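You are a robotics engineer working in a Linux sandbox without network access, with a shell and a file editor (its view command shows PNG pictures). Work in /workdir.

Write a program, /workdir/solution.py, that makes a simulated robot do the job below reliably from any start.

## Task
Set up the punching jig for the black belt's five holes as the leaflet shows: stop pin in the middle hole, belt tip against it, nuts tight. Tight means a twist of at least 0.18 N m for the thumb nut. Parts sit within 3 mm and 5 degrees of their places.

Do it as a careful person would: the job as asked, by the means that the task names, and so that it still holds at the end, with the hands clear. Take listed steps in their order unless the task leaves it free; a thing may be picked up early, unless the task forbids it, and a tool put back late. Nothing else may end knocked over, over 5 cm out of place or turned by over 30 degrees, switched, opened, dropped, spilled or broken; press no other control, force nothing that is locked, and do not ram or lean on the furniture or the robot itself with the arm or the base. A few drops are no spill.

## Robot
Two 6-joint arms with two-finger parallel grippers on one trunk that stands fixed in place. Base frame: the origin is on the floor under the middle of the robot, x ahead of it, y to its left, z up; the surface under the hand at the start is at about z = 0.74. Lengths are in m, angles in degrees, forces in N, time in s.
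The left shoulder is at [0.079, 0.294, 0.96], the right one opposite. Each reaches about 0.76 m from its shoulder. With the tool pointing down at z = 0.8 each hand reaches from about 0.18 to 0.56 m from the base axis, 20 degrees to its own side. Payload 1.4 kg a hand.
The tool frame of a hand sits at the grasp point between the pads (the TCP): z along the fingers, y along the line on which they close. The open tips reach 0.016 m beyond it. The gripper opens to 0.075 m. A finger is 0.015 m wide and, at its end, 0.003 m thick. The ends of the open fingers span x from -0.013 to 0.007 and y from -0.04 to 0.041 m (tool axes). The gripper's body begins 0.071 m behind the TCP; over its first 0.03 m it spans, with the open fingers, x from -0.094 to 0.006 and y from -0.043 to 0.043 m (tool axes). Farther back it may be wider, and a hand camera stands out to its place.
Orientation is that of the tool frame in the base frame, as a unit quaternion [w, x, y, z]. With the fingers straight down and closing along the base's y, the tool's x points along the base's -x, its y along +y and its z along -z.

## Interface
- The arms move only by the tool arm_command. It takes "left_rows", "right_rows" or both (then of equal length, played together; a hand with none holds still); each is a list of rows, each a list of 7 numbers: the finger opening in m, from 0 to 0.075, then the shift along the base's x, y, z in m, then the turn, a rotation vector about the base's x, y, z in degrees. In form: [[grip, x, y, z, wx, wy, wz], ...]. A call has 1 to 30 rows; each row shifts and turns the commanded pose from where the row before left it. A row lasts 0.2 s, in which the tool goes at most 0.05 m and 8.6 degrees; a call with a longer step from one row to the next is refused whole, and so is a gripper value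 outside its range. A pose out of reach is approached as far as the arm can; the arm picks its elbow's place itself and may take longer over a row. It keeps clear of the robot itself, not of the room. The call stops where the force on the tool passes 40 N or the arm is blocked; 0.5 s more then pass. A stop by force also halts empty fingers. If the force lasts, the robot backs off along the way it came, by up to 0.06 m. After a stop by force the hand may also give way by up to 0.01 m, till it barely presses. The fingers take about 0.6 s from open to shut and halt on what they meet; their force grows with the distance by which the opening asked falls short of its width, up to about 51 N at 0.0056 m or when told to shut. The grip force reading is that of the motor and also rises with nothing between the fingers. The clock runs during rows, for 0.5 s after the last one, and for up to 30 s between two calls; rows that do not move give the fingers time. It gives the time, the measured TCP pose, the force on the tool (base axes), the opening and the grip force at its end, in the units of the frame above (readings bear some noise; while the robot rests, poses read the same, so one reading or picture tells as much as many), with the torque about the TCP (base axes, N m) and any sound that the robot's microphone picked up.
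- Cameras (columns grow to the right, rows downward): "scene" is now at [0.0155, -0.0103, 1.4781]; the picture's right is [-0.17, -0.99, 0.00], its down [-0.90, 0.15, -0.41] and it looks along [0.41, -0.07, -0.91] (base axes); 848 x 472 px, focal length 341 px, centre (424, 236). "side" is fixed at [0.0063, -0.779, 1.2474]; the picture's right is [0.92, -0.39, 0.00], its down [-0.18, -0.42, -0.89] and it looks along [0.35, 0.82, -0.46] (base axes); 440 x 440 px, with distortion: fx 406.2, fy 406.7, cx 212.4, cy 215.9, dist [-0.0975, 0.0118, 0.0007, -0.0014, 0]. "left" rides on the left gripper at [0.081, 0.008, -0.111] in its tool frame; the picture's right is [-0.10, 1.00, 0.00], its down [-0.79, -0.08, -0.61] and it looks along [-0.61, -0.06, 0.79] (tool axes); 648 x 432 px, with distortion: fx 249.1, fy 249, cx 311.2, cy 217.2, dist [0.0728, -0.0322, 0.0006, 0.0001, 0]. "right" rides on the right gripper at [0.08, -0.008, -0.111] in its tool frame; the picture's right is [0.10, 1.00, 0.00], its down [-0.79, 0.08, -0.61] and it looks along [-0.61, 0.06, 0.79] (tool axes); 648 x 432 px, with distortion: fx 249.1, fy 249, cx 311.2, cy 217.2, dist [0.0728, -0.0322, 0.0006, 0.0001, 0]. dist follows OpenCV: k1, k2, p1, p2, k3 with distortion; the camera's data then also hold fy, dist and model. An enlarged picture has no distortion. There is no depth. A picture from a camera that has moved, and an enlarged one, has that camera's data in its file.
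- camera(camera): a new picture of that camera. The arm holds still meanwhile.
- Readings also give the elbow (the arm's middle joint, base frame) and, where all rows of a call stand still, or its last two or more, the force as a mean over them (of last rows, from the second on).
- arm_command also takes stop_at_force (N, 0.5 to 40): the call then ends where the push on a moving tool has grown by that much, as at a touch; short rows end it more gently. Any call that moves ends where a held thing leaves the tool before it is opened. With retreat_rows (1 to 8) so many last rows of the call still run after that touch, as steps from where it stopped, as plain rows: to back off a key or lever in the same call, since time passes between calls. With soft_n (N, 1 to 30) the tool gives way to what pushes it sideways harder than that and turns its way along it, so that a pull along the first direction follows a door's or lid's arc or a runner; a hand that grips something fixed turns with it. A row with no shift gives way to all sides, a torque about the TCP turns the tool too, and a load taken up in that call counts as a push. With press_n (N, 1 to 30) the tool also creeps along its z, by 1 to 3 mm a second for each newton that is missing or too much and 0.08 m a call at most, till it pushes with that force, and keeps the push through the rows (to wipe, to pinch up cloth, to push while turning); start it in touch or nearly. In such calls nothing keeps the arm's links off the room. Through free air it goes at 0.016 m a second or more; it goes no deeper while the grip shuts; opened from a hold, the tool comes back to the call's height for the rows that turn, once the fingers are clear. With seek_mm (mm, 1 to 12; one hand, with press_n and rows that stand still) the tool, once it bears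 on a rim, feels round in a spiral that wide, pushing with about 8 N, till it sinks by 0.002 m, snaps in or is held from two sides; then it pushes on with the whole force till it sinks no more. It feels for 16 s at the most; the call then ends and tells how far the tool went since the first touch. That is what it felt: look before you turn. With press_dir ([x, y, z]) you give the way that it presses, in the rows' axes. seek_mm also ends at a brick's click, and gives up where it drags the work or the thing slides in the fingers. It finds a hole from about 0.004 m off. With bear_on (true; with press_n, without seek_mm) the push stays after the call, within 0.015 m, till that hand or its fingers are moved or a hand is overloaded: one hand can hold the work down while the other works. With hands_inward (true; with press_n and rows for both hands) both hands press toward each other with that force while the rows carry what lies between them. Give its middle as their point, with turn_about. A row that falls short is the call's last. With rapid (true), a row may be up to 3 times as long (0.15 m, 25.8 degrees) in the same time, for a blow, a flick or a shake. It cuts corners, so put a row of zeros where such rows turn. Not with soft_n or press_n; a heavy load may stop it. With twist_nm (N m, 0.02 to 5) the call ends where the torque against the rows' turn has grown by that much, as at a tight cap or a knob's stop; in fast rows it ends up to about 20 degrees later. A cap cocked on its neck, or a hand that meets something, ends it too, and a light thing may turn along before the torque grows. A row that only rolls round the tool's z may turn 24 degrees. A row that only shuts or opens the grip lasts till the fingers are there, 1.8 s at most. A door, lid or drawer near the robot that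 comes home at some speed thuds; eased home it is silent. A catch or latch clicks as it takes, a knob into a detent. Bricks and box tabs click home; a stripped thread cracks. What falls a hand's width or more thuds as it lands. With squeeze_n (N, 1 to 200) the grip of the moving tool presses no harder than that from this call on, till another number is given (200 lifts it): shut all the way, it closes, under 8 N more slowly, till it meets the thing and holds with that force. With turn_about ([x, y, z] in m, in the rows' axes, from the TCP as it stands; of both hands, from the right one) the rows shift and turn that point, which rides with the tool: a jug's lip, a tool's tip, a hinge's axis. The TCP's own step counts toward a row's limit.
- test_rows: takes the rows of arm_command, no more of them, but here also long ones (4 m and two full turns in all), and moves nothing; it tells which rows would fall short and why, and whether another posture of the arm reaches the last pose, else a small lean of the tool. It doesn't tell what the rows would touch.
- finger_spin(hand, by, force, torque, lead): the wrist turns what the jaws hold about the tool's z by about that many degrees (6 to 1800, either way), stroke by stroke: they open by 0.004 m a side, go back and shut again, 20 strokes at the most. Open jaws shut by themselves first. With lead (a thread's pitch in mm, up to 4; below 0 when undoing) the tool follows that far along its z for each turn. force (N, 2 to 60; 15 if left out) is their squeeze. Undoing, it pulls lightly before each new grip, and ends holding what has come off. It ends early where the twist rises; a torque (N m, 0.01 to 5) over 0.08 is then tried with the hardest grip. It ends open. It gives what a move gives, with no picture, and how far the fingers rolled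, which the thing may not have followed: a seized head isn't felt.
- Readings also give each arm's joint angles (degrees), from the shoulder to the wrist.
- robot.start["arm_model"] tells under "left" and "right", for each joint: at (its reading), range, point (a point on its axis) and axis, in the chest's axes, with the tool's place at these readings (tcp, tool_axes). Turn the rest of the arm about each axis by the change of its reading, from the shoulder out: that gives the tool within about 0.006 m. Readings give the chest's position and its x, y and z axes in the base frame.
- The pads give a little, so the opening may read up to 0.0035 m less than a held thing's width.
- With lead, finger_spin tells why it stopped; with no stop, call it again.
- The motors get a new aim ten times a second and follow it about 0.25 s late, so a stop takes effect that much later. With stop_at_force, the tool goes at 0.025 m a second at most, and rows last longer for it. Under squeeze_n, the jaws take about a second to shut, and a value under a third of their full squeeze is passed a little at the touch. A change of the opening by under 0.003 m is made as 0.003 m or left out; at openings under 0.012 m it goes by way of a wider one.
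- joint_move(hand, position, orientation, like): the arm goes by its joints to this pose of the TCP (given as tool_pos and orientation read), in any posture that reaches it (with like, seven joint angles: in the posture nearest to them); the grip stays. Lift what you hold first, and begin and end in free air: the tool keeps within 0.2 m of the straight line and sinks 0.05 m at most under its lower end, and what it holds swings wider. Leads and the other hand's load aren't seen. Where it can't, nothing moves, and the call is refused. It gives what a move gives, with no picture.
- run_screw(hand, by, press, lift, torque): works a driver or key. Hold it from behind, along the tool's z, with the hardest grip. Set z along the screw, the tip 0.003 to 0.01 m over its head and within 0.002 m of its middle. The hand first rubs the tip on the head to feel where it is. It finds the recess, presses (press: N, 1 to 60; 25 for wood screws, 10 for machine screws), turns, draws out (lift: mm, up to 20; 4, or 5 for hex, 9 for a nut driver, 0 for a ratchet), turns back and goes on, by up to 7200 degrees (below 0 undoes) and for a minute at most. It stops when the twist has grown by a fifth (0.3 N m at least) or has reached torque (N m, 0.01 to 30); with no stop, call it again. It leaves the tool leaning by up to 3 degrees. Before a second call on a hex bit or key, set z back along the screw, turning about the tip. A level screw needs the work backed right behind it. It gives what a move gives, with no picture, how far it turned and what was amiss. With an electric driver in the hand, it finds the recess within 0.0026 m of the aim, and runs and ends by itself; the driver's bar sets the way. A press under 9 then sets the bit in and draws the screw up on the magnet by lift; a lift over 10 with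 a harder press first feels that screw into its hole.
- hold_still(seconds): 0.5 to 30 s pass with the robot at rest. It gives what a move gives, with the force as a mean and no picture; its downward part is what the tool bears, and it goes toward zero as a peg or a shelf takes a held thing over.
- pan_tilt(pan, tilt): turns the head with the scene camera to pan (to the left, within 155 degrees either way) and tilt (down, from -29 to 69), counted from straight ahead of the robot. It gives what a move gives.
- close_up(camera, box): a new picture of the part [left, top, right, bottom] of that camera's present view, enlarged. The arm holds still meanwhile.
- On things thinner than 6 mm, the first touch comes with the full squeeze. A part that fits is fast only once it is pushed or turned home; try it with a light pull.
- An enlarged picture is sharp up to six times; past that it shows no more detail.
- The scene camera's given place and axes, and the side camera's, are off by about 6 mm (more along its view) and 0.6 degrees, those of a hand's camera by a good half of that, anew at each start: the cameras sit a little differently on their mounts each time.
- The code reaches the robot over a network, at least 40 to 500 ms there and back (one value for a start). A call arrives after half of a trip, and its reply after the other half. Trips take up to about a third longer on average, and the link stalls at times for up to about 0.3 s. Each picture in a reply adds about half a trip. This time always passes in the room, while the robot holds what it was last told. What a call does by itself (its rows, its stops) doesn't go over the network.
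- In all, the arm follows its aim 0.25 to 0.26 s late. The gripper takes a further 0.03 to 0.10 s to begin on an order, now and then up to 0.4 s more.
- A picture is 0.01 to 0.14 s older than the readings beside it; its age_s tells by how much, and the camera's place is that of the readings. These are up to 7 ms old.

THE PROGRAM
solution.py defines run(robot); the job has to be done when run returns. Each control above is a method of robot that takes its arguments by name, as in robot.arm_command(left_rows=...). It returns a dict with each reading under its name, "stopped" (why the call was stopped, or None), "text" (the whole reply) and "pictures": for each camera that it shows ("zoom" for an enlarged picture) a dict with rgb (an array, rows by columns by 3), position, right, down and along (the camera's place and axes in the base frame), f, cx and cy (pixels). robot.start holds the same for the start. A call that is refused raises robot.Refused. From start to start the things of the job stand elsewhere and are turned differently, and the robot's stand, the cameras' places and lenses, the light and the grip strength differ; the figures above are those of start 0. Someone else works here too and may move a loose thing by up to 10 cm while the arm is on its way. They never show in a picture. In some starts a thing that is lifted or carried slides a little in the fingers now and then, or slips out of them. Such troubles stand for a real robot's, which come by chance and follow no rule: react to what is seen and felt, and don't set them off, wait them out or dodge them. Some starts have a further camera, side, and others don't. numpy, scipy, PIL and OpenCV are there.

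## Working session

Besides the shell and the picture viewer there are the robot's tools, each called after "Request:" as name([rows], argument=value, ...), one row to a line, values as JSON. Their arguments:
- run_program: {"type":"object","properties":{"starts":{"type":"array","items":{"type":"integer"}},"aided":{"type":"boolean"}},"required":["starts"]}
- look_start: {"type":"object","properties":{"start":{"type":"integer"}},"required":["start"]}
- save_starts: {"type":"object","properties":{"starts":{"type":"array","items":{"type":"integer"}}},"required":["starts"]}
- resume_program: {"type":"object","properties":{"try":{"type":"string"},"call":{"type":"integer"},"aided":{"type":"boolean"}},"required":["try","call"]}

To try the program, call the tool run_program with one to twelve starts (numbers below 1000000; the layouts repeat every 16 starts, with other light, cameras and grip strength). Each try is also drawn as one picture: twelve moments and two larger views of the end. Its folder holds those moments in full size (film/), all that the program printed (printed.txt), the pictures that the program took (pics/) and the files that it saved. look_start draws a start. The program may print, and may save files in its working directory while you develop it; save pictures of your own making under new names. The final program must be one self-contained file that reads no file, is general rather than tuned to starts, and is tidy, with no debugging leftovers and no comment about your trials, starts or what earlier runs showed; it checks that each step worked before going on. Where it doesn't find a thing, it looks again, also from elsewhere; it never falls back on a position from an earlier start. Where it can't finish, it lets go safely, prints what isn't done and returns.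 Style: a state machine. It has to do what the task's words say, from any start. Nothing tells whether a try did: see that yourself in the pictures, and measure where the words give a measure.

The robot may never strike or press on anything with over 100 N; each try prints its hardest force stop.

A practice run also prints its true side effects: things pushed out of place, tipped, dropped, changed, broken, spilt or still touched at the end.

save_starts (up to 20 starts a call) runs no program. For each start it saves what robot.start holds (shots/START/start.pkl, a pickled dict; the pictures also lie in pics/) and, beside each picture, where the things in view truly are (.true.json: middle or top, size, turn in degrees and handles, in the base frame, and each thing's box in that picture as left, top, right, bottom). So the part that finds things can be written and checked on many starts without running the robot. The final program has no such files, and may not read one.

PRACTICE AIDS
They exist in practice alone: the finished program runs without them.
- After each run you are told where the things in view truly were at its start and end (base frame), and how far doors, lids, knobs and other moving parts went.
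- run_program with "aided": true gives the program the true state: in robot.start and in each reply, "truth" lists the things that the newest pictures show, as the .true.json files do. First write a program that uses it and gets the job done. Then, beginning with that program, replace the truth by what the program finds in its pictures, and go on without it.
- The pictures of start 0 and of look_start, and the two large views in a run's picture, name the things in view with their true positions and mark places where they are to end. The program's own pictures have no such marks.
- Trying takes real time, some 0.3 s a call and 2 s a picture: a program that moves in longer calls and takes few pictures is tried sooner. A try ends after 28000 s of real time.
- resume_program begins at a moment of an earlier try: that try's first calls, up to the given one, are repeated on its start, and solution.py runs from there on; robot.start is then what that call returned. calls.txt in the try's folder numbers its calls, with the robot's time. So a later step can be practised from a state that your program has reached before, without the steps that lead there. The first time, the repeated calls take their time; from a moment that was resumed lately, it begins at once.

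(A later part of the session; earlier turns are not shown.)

```bash
cd /workdir && cat src/g_plan.py
```

```text
# ---------------------------------------------------------------- planning

# grip: the tool's pose in the thing's frame. source, target: the thing's pose, turned to suit that grip.
Transfer = namedtuple("Transfer", "arm grip width source opening target final")
Hold = namedtuple("Hold", "arm grip width cost")
Option = namedtuple("Option", "worth hold pose opening")
TILTS = (0, -10, 10, -20, 20, -30, 30, -35, 38, -43, 45, -52, 52, 60)
END_OVER_TILTS = (*range(70, 111, 10), *range(-110, -59, 10), *(180 + tilt for tilt in TILTS))
HOVER = 0.04  # from this height over its work the hand is wide open
LETTING_GO = 5 * MM
NUT_OPENING = 36 * MM
RING_STEP = 6
SHOVE = 0.04
SETTLES = 7  # degrees by which a round thing may lean when it is let go on the table


@functools.cache
def grips_for(kind, rough=False):
    """(grip, width, cost) of the ways to hold a thing. A tilt below zero lowers the fingers' heels.

    Rough grips only serve to shift a thing on the table: they may lean, take a round thing end over,
    or take the belt across its coil.
    """
    flips = (0,) if len(kind.turns) > 1 else (0, 180)
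    tilts, leans = TILTS, (0,)
    if rough:
        tilts, leans = (TILTS + END_OVER_TILTS, leans) if kind.round else (tilts, (0, -7, 7, -13, 13))
    ways = [(pinch * (1, 1, -1 if abs(tilt) > 90 else 1), flip, tilt, lean, kind.width, 0.12 * rank)
            for (rank, pinch), flip, tilt, lean in itertools.product(enumerate(kind.pinches), flips, tilts, leans)]
    if rough and kind is BELT:
        ways += [(np.array([COIL_X, y, 1.5]) * MM, 90 * s, tilt, 0, COIL_DIAMETER * MM, 1)
                 for y, s, tilt in itertools.product((-6, 6), SIGNS, TILTS + END_OVER_TILTS)]
    grips = []
    for pinch, flip, tilt, lean, width, cost in ways:
        square = pose(pinch) @ turn("z", flip) @ DOWN @ turn("y", -tilt) @ pose(-PINCH)
        fouls = any(solid.holds(apply(square, hand_skin(width + 14 * MM)), 2 * MM).any() for solid in kind.solids)
        misses = pinch[2] + width / 2 * np.tan(abs(lean) * DEG) > kind.skin[:, 2].max() + MM
        if not fouls and not misses:
            cost += 0.02 * abs((tilt + 45) % 90 - 45) + 0.08 * abs(lean)
            grips.append((pose(pinch) @ turn("x", lean) @ pose(-pinch) @ square, width, cost))
    return grips


def off_trunk(points, margin=0.014):
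    """The shift ahead that takes the points clear of the trunk."""
    near = points[(np.abs(points[:, 1]) < TRUNK_SIDE + margin) & (points[:, 2] < TRUNK_TOP + margin)]
    return shift(np.max(TRUNK_EDGE + margin - near[:, 0], initial=0))


def hovering(T, height):
    """The tool's pose that high over T, with room for the fingers to open."""
    T = raised(T, height)
    return off_trunk(apply(T, OPEN_HAND)) @ T


def from_above(T):
    return T[2, 2] < -0.4 and abs(T[2, 1]) < 0.27


def rate(arm, T, rise, relief, openings):
    """(worth, opening) of working with the tool at T and up to `rise` above it, or None if it can't be."""
    if not from_above(T):
        return None
    margin = arm.margin(T)
    if margin < 3 or (margin := min(margin, arm.margin(raised(T, rise)))) < 3:
        return None
    failures = sum(np.abs((T - other) * (1, 1, 1, 10)).max() < 0.13 for other in arm.failures)
    for rank, opening in enumerate(openings if failures < 2 else ()):
        points = arm.skin_at(T, hand_skin(opening))
        tips = points[:, 2] < TABLE + 0.03  # these may reach under the trunk
        points[tips, 0] = np.maximum(points[tips, 0], TRUNK_EDGE + 8 * MM)
        if relief.room(points, Relief.TIGHT) > 1.2 * MM:
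            if relief.room(arm.skin_at(hovering(T, HOVER), OPEN_HAND), Relief.ROOMY) < 3 * MM:
                return None
            roomy = relief.room(points, Relief.ROOMY) > 1.2 * MM
            return 0.05 * min(margin, 15) + 0.5 * roomy - 0.3 * rank - 2 * abs(T[2, 1]) - 1.5 * failures, opening
    return None


def options_at(kind, T, rise, relief, extras, holds, then_turned=0):
    """For each hold, the best turn of the thing at T for it, or None. It may have to be turned on, clockwise."""
    onward = range(then_turned * len(kind.turns) // 360 + 1)
    found = []
    for hold in holds:
        openings = [hold.width + extra for extra in extras]
        ratings = [rate(hold.arm, T @ turned @ hold.grip, rise, relief, openings) for turned in kind.turns]
        options = [Option(min(ratings[k - n][0] for n in onward), hold, T @ turned, ratings[k][1])
                   for k, turned in enumerate(kind.turns) if all(ratings[k - n] for n in onward)]
        found.append(max(options, key=lambda option: option.worth, default=None))
    return found


def best_pair(picks, places, final):
    """(worth, transfer) of the best hold that serves at both ends, or None."""
    pairs = [(a.worth + b.worth - a.hold.cost, Transfer(*a.hold[:3], a.pose, a.opening, b.pose, final))
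             for a, b in zip(picks, places) if a and b]
    return max(pairs, key=lambda pair: pair[0], default=None)


def free_spots(kind, rest, relief):
    """Poses in which the thing can be laid down between the arms."""
    for x, y, yaw in itertools.product(np.arange(0.26, 0.52, 0.05), np.arange(-0.3, 0.31, 0.05),
                                       range(0, 360 if on_its_side(rest) else 360 // len(kind.turns), 30)):
        T = shift(x, y, TABLE) @ turn("z", yaw) @ rest
        points = apply(T, kind.skin[::3])
        if all(relief.room(points + (a, b, 0), Relief.ROOMY) > -MM for a in (-0.01, 0.01) for b in (-0.01, 0.01)):
            yield T


def plan_transfer(arms, thing, goal, relief):
    """The best way to take the thing to its goal, or else to a spot from which it can be taken there."""
    kind = thing.kind

    def holds(rough):
        return [Hold(arm, *way) for arm in arms for way in grips_for(kind, rough)]

    def picks(T, among):
        return options_at(kind, T, HOVER, relief, (14 * MM, 7 * MM), among)

    def places(T, among, entry=0.0, then_turned=0):
        return options_at(kind, T, entry + 0.015, relief, (LETTING_GO,), among, then_turned)

    def suits(hold, rest):
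        tools = (rest @ turned @ hold.grip for turned in kind.turns)
        return any(from_above(T) and apply(T, hand_skin(hold.width))[:, 2].min() > 1.2 * MM for T in tools)

    def shortlist(options, rest):
        ranked = sorted((option for option in options if option), key=lambda option: option.hold.cost - option.worth)
        return list(itertools.islice((option for option in ranked if suits(option.hold, rest)), 6))

    def relays(ends, rest, lean):
        tipped = rest @ turn("y", lean)
        tipped = raised(tipped, (apply(rest, kind.skin)[:, 2].min() - apply(tipped, kind.skin)[:, 2].min()))
        starts, ends = shortlist(at_source, tipped), shortlist(ends, rest)
        for spot in free_spots(kind, rest, relief) if starts and ends else ():
            down = best_pair(starts, places(spot @ inv(rest) @ tipped, [option.hold for option in starts]), False)
            up = down and best_pair(picks(spot, [option.hold for option in ends]), ends, True)
            if up:
                yield down[0] + up[0] - gap(spot, thing.pose)[0], down[1]

    at_goal = places(goal, holds(False), kind.entry, FIRST_TURN * (kind is NUT))
    best = best_pair(picks(thing.pose, holds(False)), at_goal, True)
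    if best is None and any(at_goal):
        at_source = picks(thing.pose, holds(True))
        anywhere = [Option(0, hold, goal, 0) for hold in holds(True)]
        handy = [rest for rest in kind.rests if shortlist(at_goal, rest)]
        righting = [option for option in anywhere if any(suits(option.hold, rest) for rest in handy)]
        leans = (0, -SETTLES, SETTLES) if kind.round else (0,)
        for ends, lean, rest in itertools.product((at_goal, righting, anywhere), leans, kind.rests):
            best = best or max(relays(ends, rest, lean), key=lambda pair: pair[0], default=None)


def ways_into_the_open(points, relief):
    """The level directions in which a thing with those points can slide, the one to the most room first."""
    x = np.arange(Relief.SHAPE[0])[:, None] * MM + Relief.CORNER[0]
    free = ((relief.height < TABLE + 5 * MM) & (x > 0.24) & (x < 0.6)).astype(np.uint8)
    room = np.minimum(cv2.distanceTransform(free, cv2.DIST_L2, 3) - cv2.distanceTransform(1 - free, cv2.DIST_L2, 3), 50)
    core = (points + points.mean(0)) / 2 + 2 * MM * UP
    ways = [way for way in (turn("z", yaw)[:3, 0] for yaw in range(0, 360, 15))
            if all(relief.room(core + along * way, Relief.TIGHT) > 0 for along in np.linspace(0.008, SHOVE + 0.01, 7))]
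    return sorted(ways, key=lambda way: -room[tuple(relief.cells(points + SHOVE * way))].mean())


def plan_shove(arms, thing, relief, crowded):
    """The arm, and the poses through which its shut fingers push the thing free, or tip the guide upright.

    The relief leaves the thing out; `crowded` has it in.
    """
    points = apply(thing.pose, thing.kind.skin)
    bottom, middle = points[:, 2].min(), thing.pose[2, 3]
    if thing.kind is GUIDE and on_its_side(thing.pose):
        ways, levels, rise = [-unit(thing.pose[:3, 2] * (1, 1, 0))], [middle + 4 * MM], 0.6 * SHOVE
    else:
        ways, levels, rise = ways_into_the_open(points, relief), np.arange(bottom + 2 * MM, middle, 3.5 * MM)[:3], 0

    def clear(arm, T, among, side=Relief.TIGHT):
        return arm.margin(T) > 3 and among.room(arm.skin_at(T, SHUT_HAND), side) > 1.2 * MM

    def touches(way):
        """(cost, pose) of the ways to put the fingertips to the thing's rear."""
        rear = points[points @ way < (points @ way).min() + 2 * MM].mean(0)
        for level, aside, yaw, tilt, lean in itertools.product(levels, (0, -4, 4), range(0, 360, 30), *[(0, -25, 25)] * 2):
            T = pose(rear + aside * MM * np.cross(UP, way)) @ turn("z", yaw) @ DOWN @ turn("y", tilt) @ turn("x", lean)
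            T = T @ shift(z=-16 * MM)
            cost = 0.01 * (abs(tilt) + abs(lean)) + 0.2 * abs(aside) + 50 * level
            yield cost, raised(T, level - apply(T, FINGER_SKIN)[:, 2].min())

    def options(way):
        for (cost, T), arm in itertools.product(touches(way), arms):
            end = raised(pose(SHOVE * way) @ T, rise)
            if all(clear(arm, A, relief) for A in (T, blend(T, end, 0.5), end)):
                starts = (pose(-back * MM * way) @ T for back in (9, 12, 15, 18))
                start = next((A for A in starts if clear(arm, pose(3 * MM * way) @ A, crowded)), None)
                if start is not None and clear(arm, start, crowded) \
                        and clear(arm, raised(start, HOVER), crowded, Relief.ROOMY) \
                        and all(gap(start, other)[0] > 0.01 for other in thing.shoves):
                    worth = clear(arm, start, relief, Relief.ROOMY) + 0.05 * min(arm.margin(start), 15)
                    yield worth - cost - 50 * gap(start, T)[0], (arm, start, T, end)

    for way in ways:
        best = max(options(way), key=lambda option: option[0], default=None)
        if best:
            return best[1]
    raise Trouble(f"no way was found to get at the {thing.kind.name}")


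def plan_strokes(arms, nut, relief):
    """The arm and its tool poses, clockwise round the nut, for the longest stroke that is handy."""
    best, best_worth = None, -np.inf
    for arm, (grip, _, cost) in itertools.product(arms, grips_for(NUT)):
        ring = [pose(nut[:3, 3]) @ turn("z", -yaw) @ grip for yaw in range(0, 360, RING_STEP)]
        ratings = [rate(arm, T, 0.03, relief, [NUT_OPENING]) for T in ring]
        for usable, run in itertools.groupby(zip(ring * 2, ratings * 2), lambda pair: pair[1] is not None):
            run = list(run)
            for first in range(max(len(run) - 25, 1) if usable and len(run) > 5 else 0):
                poses, rated = zip(*run[first:first + 26])
                worth = np.mean([rating[0] for rating in rated]) + 0.08 * len(poses) - cost
                if worth > best_worth:
                    best, best_worth = (arm, list(poses)), worth
    if best is None:
        raise Trouble("no hand can turn the nut")
    return best


def route(arm, goal, skin, relief):
    """Legs (up, across, down) from the tool's pose to the goal, on which the skin keeps clear."""
    start = arm.tool

    def above(T, level):
        T = raised(T, max(level - T[2, 3], 0))
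        return arm.within_reach(shift(max(0.24 - T[0, 3], 0) * (abs(T[1, 3]) < 0.5)) @ T, 4)

    def drawn_in(T):
        out = T[:3, 3] - arm_base(arm.side)
        return arm.within_reach(shift(*out[:2] * min(0.33 / norm(out[:2]) - 1, 0)) @ T, 4)

    best, best_room = None, -np.inf
    for rise, inward in itertools.product(np.arange(0, 0.14, 0.015), (False, True)):
        level = max(start[2, 3], goal[2, 3]) + rise
        stops = [above(start, level), above(goal, level)]
        stops[1:1] = [drawn_in(T) for T in stops] if inward else []
        across = [arm.within_reach(T) for A, B in zip(stops, stops[1:]) for T in swing(arm.side, A, B)]
        dense = [blend(A, B, share) for A, B in zip([stops[0]] + across, across) for share in (0, 0.33, 0.67, 1)]
        room = min(relief.room(arm.skin_at(T, skin), Relief.ROOMY) for T in dense)
        if room > best_room:
            best, best_room = (stops[0], across), room
        if room > 0.014:
            break
    if best_room < 0.002:
        raise Trouble(f"the {arm.side} arm has no clear way")
    return best


def travel(arm, goal, skin, relief):
    top, across = route(arm, goal, skin, relief)
    if gap(arm.tool, top)[0] > 2 * MM:
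        arm.glide(top, 0.02)
    arm.move(across)
    arm.settle(arm.within_reach(goal), 2 * MM, 0.02)
```

```bash
cd /workdir && cat src/h_job.py
```

```text
# ---------------------------------------------------------------- the job

MOST_TROUBLES, MOST_TRIES = 50, 16
BELT_GAP = 6 * MM
AIMS = np.array([0, -1.2, 1.2]) * MM  # shifts along the camera's view for the attempts with one grasp
HEAD_POSES = ((0, 57), (-15, 57), (15, 57), (0, 50), (0, 64))


def vantage(arm, point, relief, unlike=(), distance=0.12):
    """A pose from which the hand's camera sees the point, turned away from the poses in `unlike`."""
    options = []
    for yaw, tilt, lean in itertools.product(range(0, 360, 20), (-30, -15, 0, 15, 30), (-25, 0, 25)):
        T = pose(point) @ turn("z", yaw) @ DOWN @ turn("y", tilt) @ turn("x", lean) @ shift(-0.02, 0, -distance)
        eye = (T @ arm.nominal_seat)[:3, 3]
        if eye[0] > 0.24 and arm.margin(T) > 10 and arm.margin(raised(T, 0.03)) > 3 \
                and relief.room(arm.skin_at(T, OPEN_HAND), Relief.ROOMY) > 0.03:
            novelty = min([gap(T, other)[1] for other in unlike] + [85])
            effort = np.abs(joints_for(arm.side, T) - joints_for(arm.side, arm.tool)).max()
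            options.append((novelty - 0.3 * (abs(tilt) + abs(lean)) - 0.05 * effort, T))
    if not options:
        raise Trouble(f"the {arm.side} arm can't look there")
    return max(options, key=lambda option: option[0])[1]


def level_like(T, like, kind):
    """The seen pose T, but tilted as `like` is and, for a round thing, turned about its axis as that is."""
    if kind.round and abs(like[2, 2]) > 0.9:
        return pose(T[:3, 3], like[:3, :3])
    axis = 2 if kind.round else 0
    yaw = np.arctan2(T[1, axis], T[0, axis]) - np.arctan2(like[1, axis], like[0, axis])
    return pose(T[:3, 3], rotation(UP * yaw) @ like[:3, :3])


def depth_of(kind, T, tool):
    """How far the fingers reach down past the top of a thing at T."""
    return apply(T, kind.skin)[:, 2].max() - apply(tool, FINGER_SKIN)[:, 2].min()


def between_pads(held, grip, pivoted=True):
    """The thing's pose in the tool's frame once the pads have centred and squared it."""
    step = step_of(pose(-PINCH) @ held @ grip @ pose(PINCH)) * (1, 0, 1, 0, pivoted, 0)
    return pose(PINCH) @ nudge(step) @ pose(-PINCH) @ inv(grip)


class Job:
    """The state machine: each state does its step and returns the next state."""

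    def __init__(self, robot):
        self.link = Link(robot)
        self.arms = [Arm(self.link, side) for side in ("left", "right")]
        self.bench = Bench(self.link)
        self.arm = self.thing = self.transfer = self.relief = None
        self.held = None  # the carried thing's pose in the tool's frame
        self.ring = None  # the tool's poses in a stroke round a nut
        self.lost_at = None  # where the hand was at the last trouble
        self.misses = 0  # failed attempts to put the carried thing in its place
        self.strokes = 0
        self.troubles = 0

    def run(self, state=None):
        state = state or self.prepare
        while state:
            try:
                state = state()
            except Exception as trouble:
                print(f"{state.__name__}: {trouble}")
                self.troubles += 1
                state = self.recover if self.troubles < MOST_TROUBLES + 4 else self.report

    # -- getting to know the bench and the arms

    def prepare(self):
        for arm in self.arms:
            arm.move(swing(arm.side, arm.tool, arm.parking_pose()))
        pan, tilt = HEAD_POSES[self.troubles]
        self.link.call("pan_tilt", pan=pan, tilt=tilt)
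        self.bench.find_jig()
        self.bench.find_furniture()
        self.bench.survey()
        return self.calibrate

    def calibrate(self):
        relief = self.bench.relief()
        for arm in self.arms:
            self.take_arm(arm)
            used, seats, jigs = [], 0, 0
            while len(used) < 8 and (jigs < 4 or seats < 2):
                used.append(vantage(arm, self.bench.jig[:3, 3], relief, used))
                travel(arm, used[-1], OPEN_HAND, relief)
                seats += arm.learn_seat()
                jigs += self.sight_jig(arm, [arm.look(apply(self.bench.jig, JIG.skin))])
            if jigs < 4:
                raise Trouble(f"the {arm.side} hand's camera does not find the jig")
        return self.anchor

    def anchor(self):
        """The arms' readings tell better than the head's camera how far ahead of the trunk the bench is."""
        T = pose(self.bench.jig[:3, 3] + 0.08 * UP) @ DOWN
        ahead = np.mean([(arm.reading_at(T) - T)[0, 3] for arm in self.arms])
        self.bench.move_by(shift(ahead))
        for arm in self.arms:
            arm.error[STAND.start] += ahead / MM
        return self.survey

    def park(self, arm):
        if gap(arm.tool, arm.parking_pose())[0] > 0.03:
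            travel(arm, arm.parking_pose(), hand_skin(arm.opening), self.bench.relief())

    def take_arm(self, arm):
        self.arm = arm
        for other in self.arms:
            if other is not arm:
                self.park(other)

    def sight_jig(self, arm, views):
        if self.held is None:
            others = self.bench.loose_bodies()
        else:
            others = self.bench.loose_bodies(self.thing) + [(self.thing.kind.solids, arm.tool @ self.held)]
        return arm.learn_from(views, self.bench.assembly(), self.bench.jig, others + [arm.body])

    def view_of(self, T, mm):
        points = apply(T, self.thing.kind.skin)
        return self.arm.look(np.vstack([points + 2.5 * mm * MM, points - 2.5 * mm * MM]))

    def fit_thing(self, view, T, mm, degrees):
        return fit_near(view, self.thing.kind, T, mm, degrees, self.bench.bodies(self.thing) + [self.arm.body])

    def sight_thing(self, T, mm, degrees, least=SEEN):
        """Fit the thing, lying near T, in a picture of the hand's camera; None if it isn't there."""
        found = self.fit_thing(self.view_of(T, mm[0]), T, mm, degrees)
        return found.pose if found.quality > least else None

    def sight_loose(self, T):
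        """The same for the first close look at a loose thing, which may be turned a little or lie end over."""
        kind, view = self.thing.kind, self.view_of(T, 6)
        guesses = [pose(T[:3, 3], rotation(UP * yaw * DEG) @ T[:3, :3]) for yaw in (0, -7, 7)]
        if kind.round and on_its_side(T):
            guesses = [guess @ shift(y=aside * MM) @ end
                       for guess in guesses for aside in (0, -5, 5) for end in (np.eye(4), END_OVER)]
        found = max((self.fit_thing(view, guess, (6, 6, 1.5), (0.6, 0.6, 5)) for guess in guesses),
                    key=lambda found: found.quality)
        if found.quality < (SEEN if T[2, 2] > -0.5 else CONFIRMED):
            return None
        end_over = kind is NUT and not on_its_side(T) and collar_up(view, found.pose) == (T[2, 2] > 0)
        return T @ END_OVER if end_over else found.pose

    def sight_held(self, views, mm, degrees):
        arm, kind = self.arm, self.thing.kind
        A = carry_step(inv(self.held) @ pose(PINCH))
        doubt = A @ spread(np.array([mm, 0.3, mm]), np.array([0.3, degrees, 0.3])) @ A.T
        found = fit(views, kind.solids, arm.tool @ self.held, doubt, self.bench.bodies(self.thing) + [arm.body])
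        if found.quality > SEEN:
            self.held = inv(arm.tool) @ found.pose

    def survey(self):
        self.take_arm(None)
        self.bench.survey()
        return self.plan

    def scout(self):
        """Look with the hands' cameras where the thing was lost, along the trunk and round the jig."""
        thing, bench = self.thing, self.bench
        spots = [] if thing.last_pose is None else [thing.last_pose[:2, 3], self.lost_at]
        spots += [(0.19, y) for y in (-0.22, -0.42, -0.02, 0.2, 0.42)]
        spots += [bench.jig[:2, 3] + (x, y) for x in (0.08, -0.08) for y in (-0.32, -0.1, 0.12, 0.32)]
        for x, y in spots:
            arm = self.arms[int(y < 0)]
            self.take_arm(arm)
            try:
                T = vantage(arm, (x, y, TABLE), self.relief, distance=0.17)
            except Trouble:
                continue
            travel(arm, T, OPEN_HAND, self.relief)
            view = arm.look([(x + a, y + b, TABLE) for a in (-0.2, 0.2) for b in (-0.25, 0.25)])
            seen = bench.find(thing.kind, [view], arm.look, [arm.body])
            if seen is not None:
                thing.pose = at_rest(thing.kind, seen)
                return self.plan
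        bench.mistakes.clear()
        raise Trouble(f"the {thing.kind.name} is not to be seen")

    # -- fetching a thing

    def plan(self):
        self.thing = next((thing for thing in self.bench.things if not thing.done), None)
        if self.thing is None or self.given_up():
            return self.report
        self.transfer, self.relief = None, self.bench.relief(self.thing)
        if self.thing.pose is None:
            return self.scout
        if self.thing.placed:
            return self.reach_nut
        self.transfer = plan_transfer(self.arms, self.thing, self.bench.goal(self.thing), self.relief)
        if self.transfer is None:
            for arm in self.arms:
                arm.failures.clear()
            self.bench.mistakes.append((self.thing.kind, self.thing.pose))
            return self.shove
        arm = self.transfer.arm
        for T in (self.transfer.source, self.transfer.target):
            if not arm.allows(T @ self.transfer.grip):
                arm.failures += [shift(-0.01) @ T @ self.transfer.grip] * 2  # a little further ahead may still do
                return self.plan
        self.take_arm(arm)
        return self.approach

    def shove(self):
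        """Look closely at a thing that no grip can get at, and push it free with shut fingers."""
        thing, crowded = self.thing, self.bench.relief()
        self.take_arm(self.arms[int(thing.pose[1, 3] < 0)])
        travel(self.arm, vantage(self.arm, thing.pose[:3, 3], crowded), OPEN_HAND, crowded)
        seen = self.sight_loose(thing.pose)
        if seen is None:
            raise Trouble(f"the {thing.kind.name} is not where it was")
        thing.pose, crowded = seen, self.bench.relief()
        arm, start, touch, end = plan_shove(self.arms, thing, self.relief, crowded)
        thing.shoves.append(start)
        self.take_arm(arm)
        arm.set_grip(0, squeeze_n=10)
        travel(arm, raised(start, HOVER), SHUT_HAND, crowded)
        if arm.lower(start) > 3 * MM:
            raise Trouble(f"the fingers can't get down beside the {thing.kind.name}")
        arm.drive([arm.tool, touch, end], 4 * MM, stop_at_force=20)
        arm.move([blend(arm.tool, start, 0.15)])
        self.withdraw()
        thing.pose, thing.tries = shift(*(end - touch)[:2, 3]) @ thing.pose, thing.tries + 1
        thing.lose()
        return self.survey

    def approach(self):
        arm, thing, transfer = self.arm, self.thing, self.transfer
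        source = transfer.source
        low = depth_of(thing.kind, source, source @ transfer.grip) + 6 * MM
        arm.grip = FULL_OPENING
        travel(arm, hovering(source @ transfer.grip, low + 0.035), OPEN_HAND, self.bench.relief())
        seen = self.sight_loose(source)
        if seen is not None and gap(seen, source)[1] > 90:
            thing.pose, thing.tries = at_rest(thing.kind, seen), thing.tries + 1
            return self.plan
        if seen is not None:
            source = level_like(seen, source, thing.kind)
            arm.set_grip(transfer.opening)
            arm.settle(raised(source @ transfer.grip, low))
            seen = self.sight_thing(source, (1.5, 1.5, 1), (0.5, 0.5, 1.5), CONFIRMED)
        if seen is None:
            self.bench.mistakes.append((thing.kind, source))
            raise Trouble(f"the {thing.kind.name} is not where it was")
        thing.pose = level_like(seen, source, thing.kind)
        arm.settle(raised(thing.pose @ transfer.grip, low))
        return self.grasp

    @property
    def width(self):
        return (self.transfer or self.thing.kind).width

    def gripping(self):
        return self.arm.grip == 0 and -4.5 * MM < self.arm.opening - self.width < 2.5 * MM

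    def shut(self):
        self.arm.set_grip(0, squeeze_n=self.thing.kind.squeeze)
        if not self.gripping():
            raise Trouble(f"the {self.thing.kind.name} is not between the fingers")

    def grasp(self):
        arm, thing, kind = self.arm, self.thing, self.thing.kind
        T = thing.pose @ self.transfer.grip
        short = max(arm.lower(T), 0)
        if short > np.clip(0.6 * depth_of(kind, thing.pose, T), 3 * MM, 6 * MM):
            raise Trouble(f"the fingers can't get down to the {kind.name}")
        self.shut()
        self.held, self.misses = between_pads(inv(arm.tool) @ raised(thing.pose, short), self.transfer.grip), 0
        if kind is BELT and self.transfer.final and gap(thing.pose, self.bench.goal(thing))[0] < 2 * BELT_GAP:
            return self.slide
        lifted = raised(arm.tool, HOVER)
        arm.move([lifted, off_trunk(apply(thing.pose, kind.skin)) @ lifted], 0.012)
        self.sight_held([arm.look(apply(arm.tool @ self.held, kind.skin))], 1.5, 1.5)
        return self.carry

    # -- putting it in place

    def tool_for(self, height):
        """The tool's pose that holds the thing that high over its target."""
        target, held = raised(self.transfer.target, height), self.held
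        if self.thing.kind is BELT and self.transfer.final:  # it goes down short of the pin, and the bed levels it
            target, held = target @ shift(BELT_GAP), between_pads(held, self.transfer.grip, pivoted=False)
        T = target @ inv(held)
        return pose(AIMS[self.misses % len(AIMS)] * unit(np.cross(UP, T[:3, 1]))) @ T

    def carry(self):
        arm, kind = self.arm, self.thing.kind
        skin = np.vstack([hand_skin(self.width), apply(self.held, kind.skin)])
        travel(arm, self.tool_for(kind.entry + 0.015), skin, self.relief)
        return self.align if self.transfer.final else self.insert

    def align(self):
        arm, kind = self.arm, self.thing.kind
        for k in range(4):
            near = apply(self.transfer.target, [(a * 0.07, b * 0.05, 0) for a in SIGNS for b in SIGNS])
            views = [arm.look(near), arm.look(apply(arm.tool @ self.held, kind.skin) - (0, 0, 0.004), 4)]
            self.sight_jig(arm, views)
            self.sight_held(views, *((0.7, 0.7) if k else (3, 4)))
            hover = self.tool_for(kind.entry + 4 * MM)
            if norm((hover - arm.tool)[:3, 3] * (1, 1, 0.3)) < MM and gap(hover, arm.tool)[1] < 0.8:
                break
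            arm.settle(hover, length=0.008)
        return self.insert

    def insert(self):
        arm, kind, final = self.arm, self.thing.kind, self.transfer.final
        rest = THREAD_LENGTH * MM if kind is NUT and final else 0
        seat = self.tool_for(rest)
        height = arm.lower(seat, (kind.entry - rest) * (final or kind.round), -4 * MM)
        if height > 2.5 * MM and kind is not BELT:
            arm.seek()
            height = arm.lower(seat, np.inf, -4 * MM)
        if height > 2.5 * MM and not self.given_up():
            raise Trouble(f"the {kind.name} does not go down into its place")
        return {BELT: self.slide, NUT: self.start_thread}.get(kind, self.release) if final else self.release

    def slide(self):
        """Let the belt come to lie flat, take it again and push its tip up to the stop pin."""
        self.arm.set_grip(BELT.width + LETTING_GO)
        self.shut()
        if not self.arm.feel(-self.bench.jig[:3, 0], BELT_GAP + 10 * MM, 4 * MM):
            raise Trouble("the belt's tip does not meet the stop pin")
        return self.release

    def round_stud(self, degrees):
        """The tool's pose, turned clockwise round the nut's stud."""
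        axis = pose(self.bench.goal(self.thing)[:3, 3])
        return axis @ turn("z", -degrees) @ inv(axis) @ self.arm.tool

    def start_thread(self):
        """Give the nut its first turn under a light press, and try it with a light pull."""
        self.arm.move([raised(self.round_stud(FIRST_TURN * k / 5), -MM) for k in range(1, 6)])
        if not (self.gripping() and self.arm.feel(UP, 4 * MM, 7 * MM)):
            raise Trouble("the thumb nut does not catch the thread")
        return self.release

    def withdraw(self):
        self.arm.set_grip(min(self.width, self.arm.opening + 3 * MM) + LETTING_GO)
        self.held = None
        self.arm.move([self.arm.within_reach(over(self.arm.tool, HOVER)) for over in (raised, hovering)], 0.012)
        self.arm.set_grip(FULL_OPENING)

    def release(self):
        thing = self.thing
        thing.pose = self.arm.tool @ self.held
        self.withdraw()
        if self.transfer.final:
            return self.check
        thing.pose, thing.tries = at_rest(thing.kind, self.transfer.target, SETTLES + 1), thing.tries + 1
        return self.survey

    def sits_right(self, goal):
        arm, thing, kind = self.arm, self.thing, self.thing.kind
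        self.sight_jig(arm, [arm.look(apply(self.bench.jig, JIG.skin))])
        seen = self.sight_thing(goal, (1.5, 1.5, 1.5), (1, 1, 1))
        if seen is None:
            return False
        ray = unit(apply(seen, kind.pinches[0]) - arm.camera[:3, 3])  # the camera is least sure of the distance
        seen = pose(ray * np.clip((goal - seen)[2, 3] / ray[2], -3 * MM, 3 * MM)) @ seen
        thing.pose = level_like(seen, goal, kind)
        return gap(thing.pose, goal)[0] < 2.5 * MM and gap(thing.pose, goal)[1] < 3

    def check(self):
        """Look at the thing in its place, if need be also from another side."""
        arm, thing = self.arm, self.thing
        goal = raised(self.bench.goal(thing), THREAD_LENGTH * MM * (thing.kind is NUT))
        if not self.sits_right(goal):
            relief = self.bench.relief()
            travel(arm, vantage(arm, apply(goal, thing.kind.pinches[0]), relief, [arm.tool], 0.08), OPEN_HAND, relief)
            if not self.sits_right(goal):
                raise Trouble(f"the {thing.kind.name} does not sit right")
        thing.placed = True
        return self.plan if thing.kind is NUT else self.survey

    # -- screwing a nut down

    def nut_height(self):
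        return max(self.thing.pose[2, 3] - self.bench.goal(self.thing)[2, 3], 0)

    def sight_nut(self):
        goal = self.bench.goal(self.thing)
        seen = self.sight_thing(self.thing.pose, (1, 1, 1.5), (1, 1, 1))
        if seen is not None:
            self.thing.pose = raised(goal, seen[2, 3] - goal[2, 3])

    def reach_nut(self):
        arm, self.ring = plan_strokes(self.arms, self.bench.goal(self.thing), self.relief)
        self.take_arm(arm)
        self.strokes = 0
        arm.grip = NUT_OPENING
        travel(arm, raised(self.ring[0], 0.04), hand_skin(NUT_OPENING), self.bench.relief())
        self.sight_jig(arm, [arm.look(apply(self.bench.jig, JIG.skin))])
        arm.settle(raised(self.ring[0], 0.028))
        if arm.lower(raised(self.ring[0], self.nut_height())) > 3 * MM:
            raise Trouble("the fingers can't get down to the thumb nut")
        return self.stroke

    def ring_place(self):
        return int(np.argmin([gap(T, self.arm.tool)[1] for T in self.ring]))

    def stroke(self):
        """One clockwise stroke; it ends early where the nut comes to bear."""
        arm, nut = self.arm, self.thing
        self.strokes += 1
        self.shut()
        height, lead = self.nut_height(), THREAD_PITCH * MM * RING_STEP / 360
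        path = [raised(T, max(height - k * lead, 0)) for k, T in enumerate(self.ring)]
        stopped = arm.drive(path, twist_nm=0.2)
        nut.pose = raised(nut.pose, path[self.ring_place()][2, 3] - path[0][2, 3])
        return self.tighten if stopped else self.regrip

    def regrip(self):
        arm = self.arm
        if self.strokes * len(self.ring) * RING_STEP > 360 * 2 * THREAD_LENGTH / THREAD_PITCH:
            raise Trouble("the thumb nut does not come tight")
        arm.set_grip(NUT_OPENING)
        arm.move([raised(T, self.nut_height()) for T in self.ring[self.ring_place()::-1]])
        if self.strokes % 4 == 0:
            self.sight_nut()
        arm.settle(raised(self.ring[0], self.nut_height()), MM)
        return self.stroke

    def tighten(self):
        """Turn on by small steps, reading the twist."""
        arm, nut = self.arm, self.thing
        twists = [0.0]
        while len(twists) < 20 and self.ring_place() < len(self.ring) - 1 and min(twists[-2:]) < TIGHT:
            arm.step(self.round_stud(2))
            lever = (arm.tool - self.bench.goal(nut))[:3, 3]
            twists.append((arm.read("torque") + np.cross(lever, arm.read("ft_force")))[2] - IDLE_TWIST)
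        nut.twist = max(map(min, twists, twists[1:]), default=0.0)
        if not nut.done or (nut.twist < TIGHT and len(twists) < 20):
            return self.regrip
        arm.step(self.round_stud(-2))
        self.withdraw()
        self.sight_jig(arm, [arm.look(apply(self.bench.jig, JIG.skin))])
        self.sight_nut()
        if self.nut_height() > 2.5 * MM:
            nut.twist = 0.0
            raise Trouble("the thumb nut binds before it is down")
        return self.survey

    # -- troubles and the end

    def given_up(self):
        return self.troubles >= MOST_TROUBLES or (self.thing is not None and self.thing.tries >= MOST_TRIES)

    def recover(self):
        """Try again with the thing in the hand, put it back, or let go and look anew."""
        arm, thing = self.arm, self.thing
        if thing is None:
            return self.prepare if self.troubles < len(HEAD_POSES) else self.report
        thing.tries += 1
        if self.held is not None and self.gripping():
            self.misses += 1
            if self.transfer.final and (self.misses >= len(AIMS) or self.given_up()):
                self.misses = 0
                arm.failures.append(self.transfer.target @ self.transfer.grip)
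                self.transfer = self.transfer._replace(target=thing.pose, final=False)
            return self.carry
        if arm is not None:
            self.lost_at = arm.tool[:2, 3]
            self.withdraw()
        if self.transfer is not None:
            self.transfer.arm.failures.append(self.transfer.source @ self.transfer.grip)
            self.transfer = None
        if not thing.placed:
            thing.lose()
        return self.survey

    def report(self):
        for thing in self.bench.things:
            if not thing.done:
                print(f"not done: {'tightening' if thing.placed else 'placing'} the {thing.kind.name}")


def run(robot):
    Job(robot).run()
```

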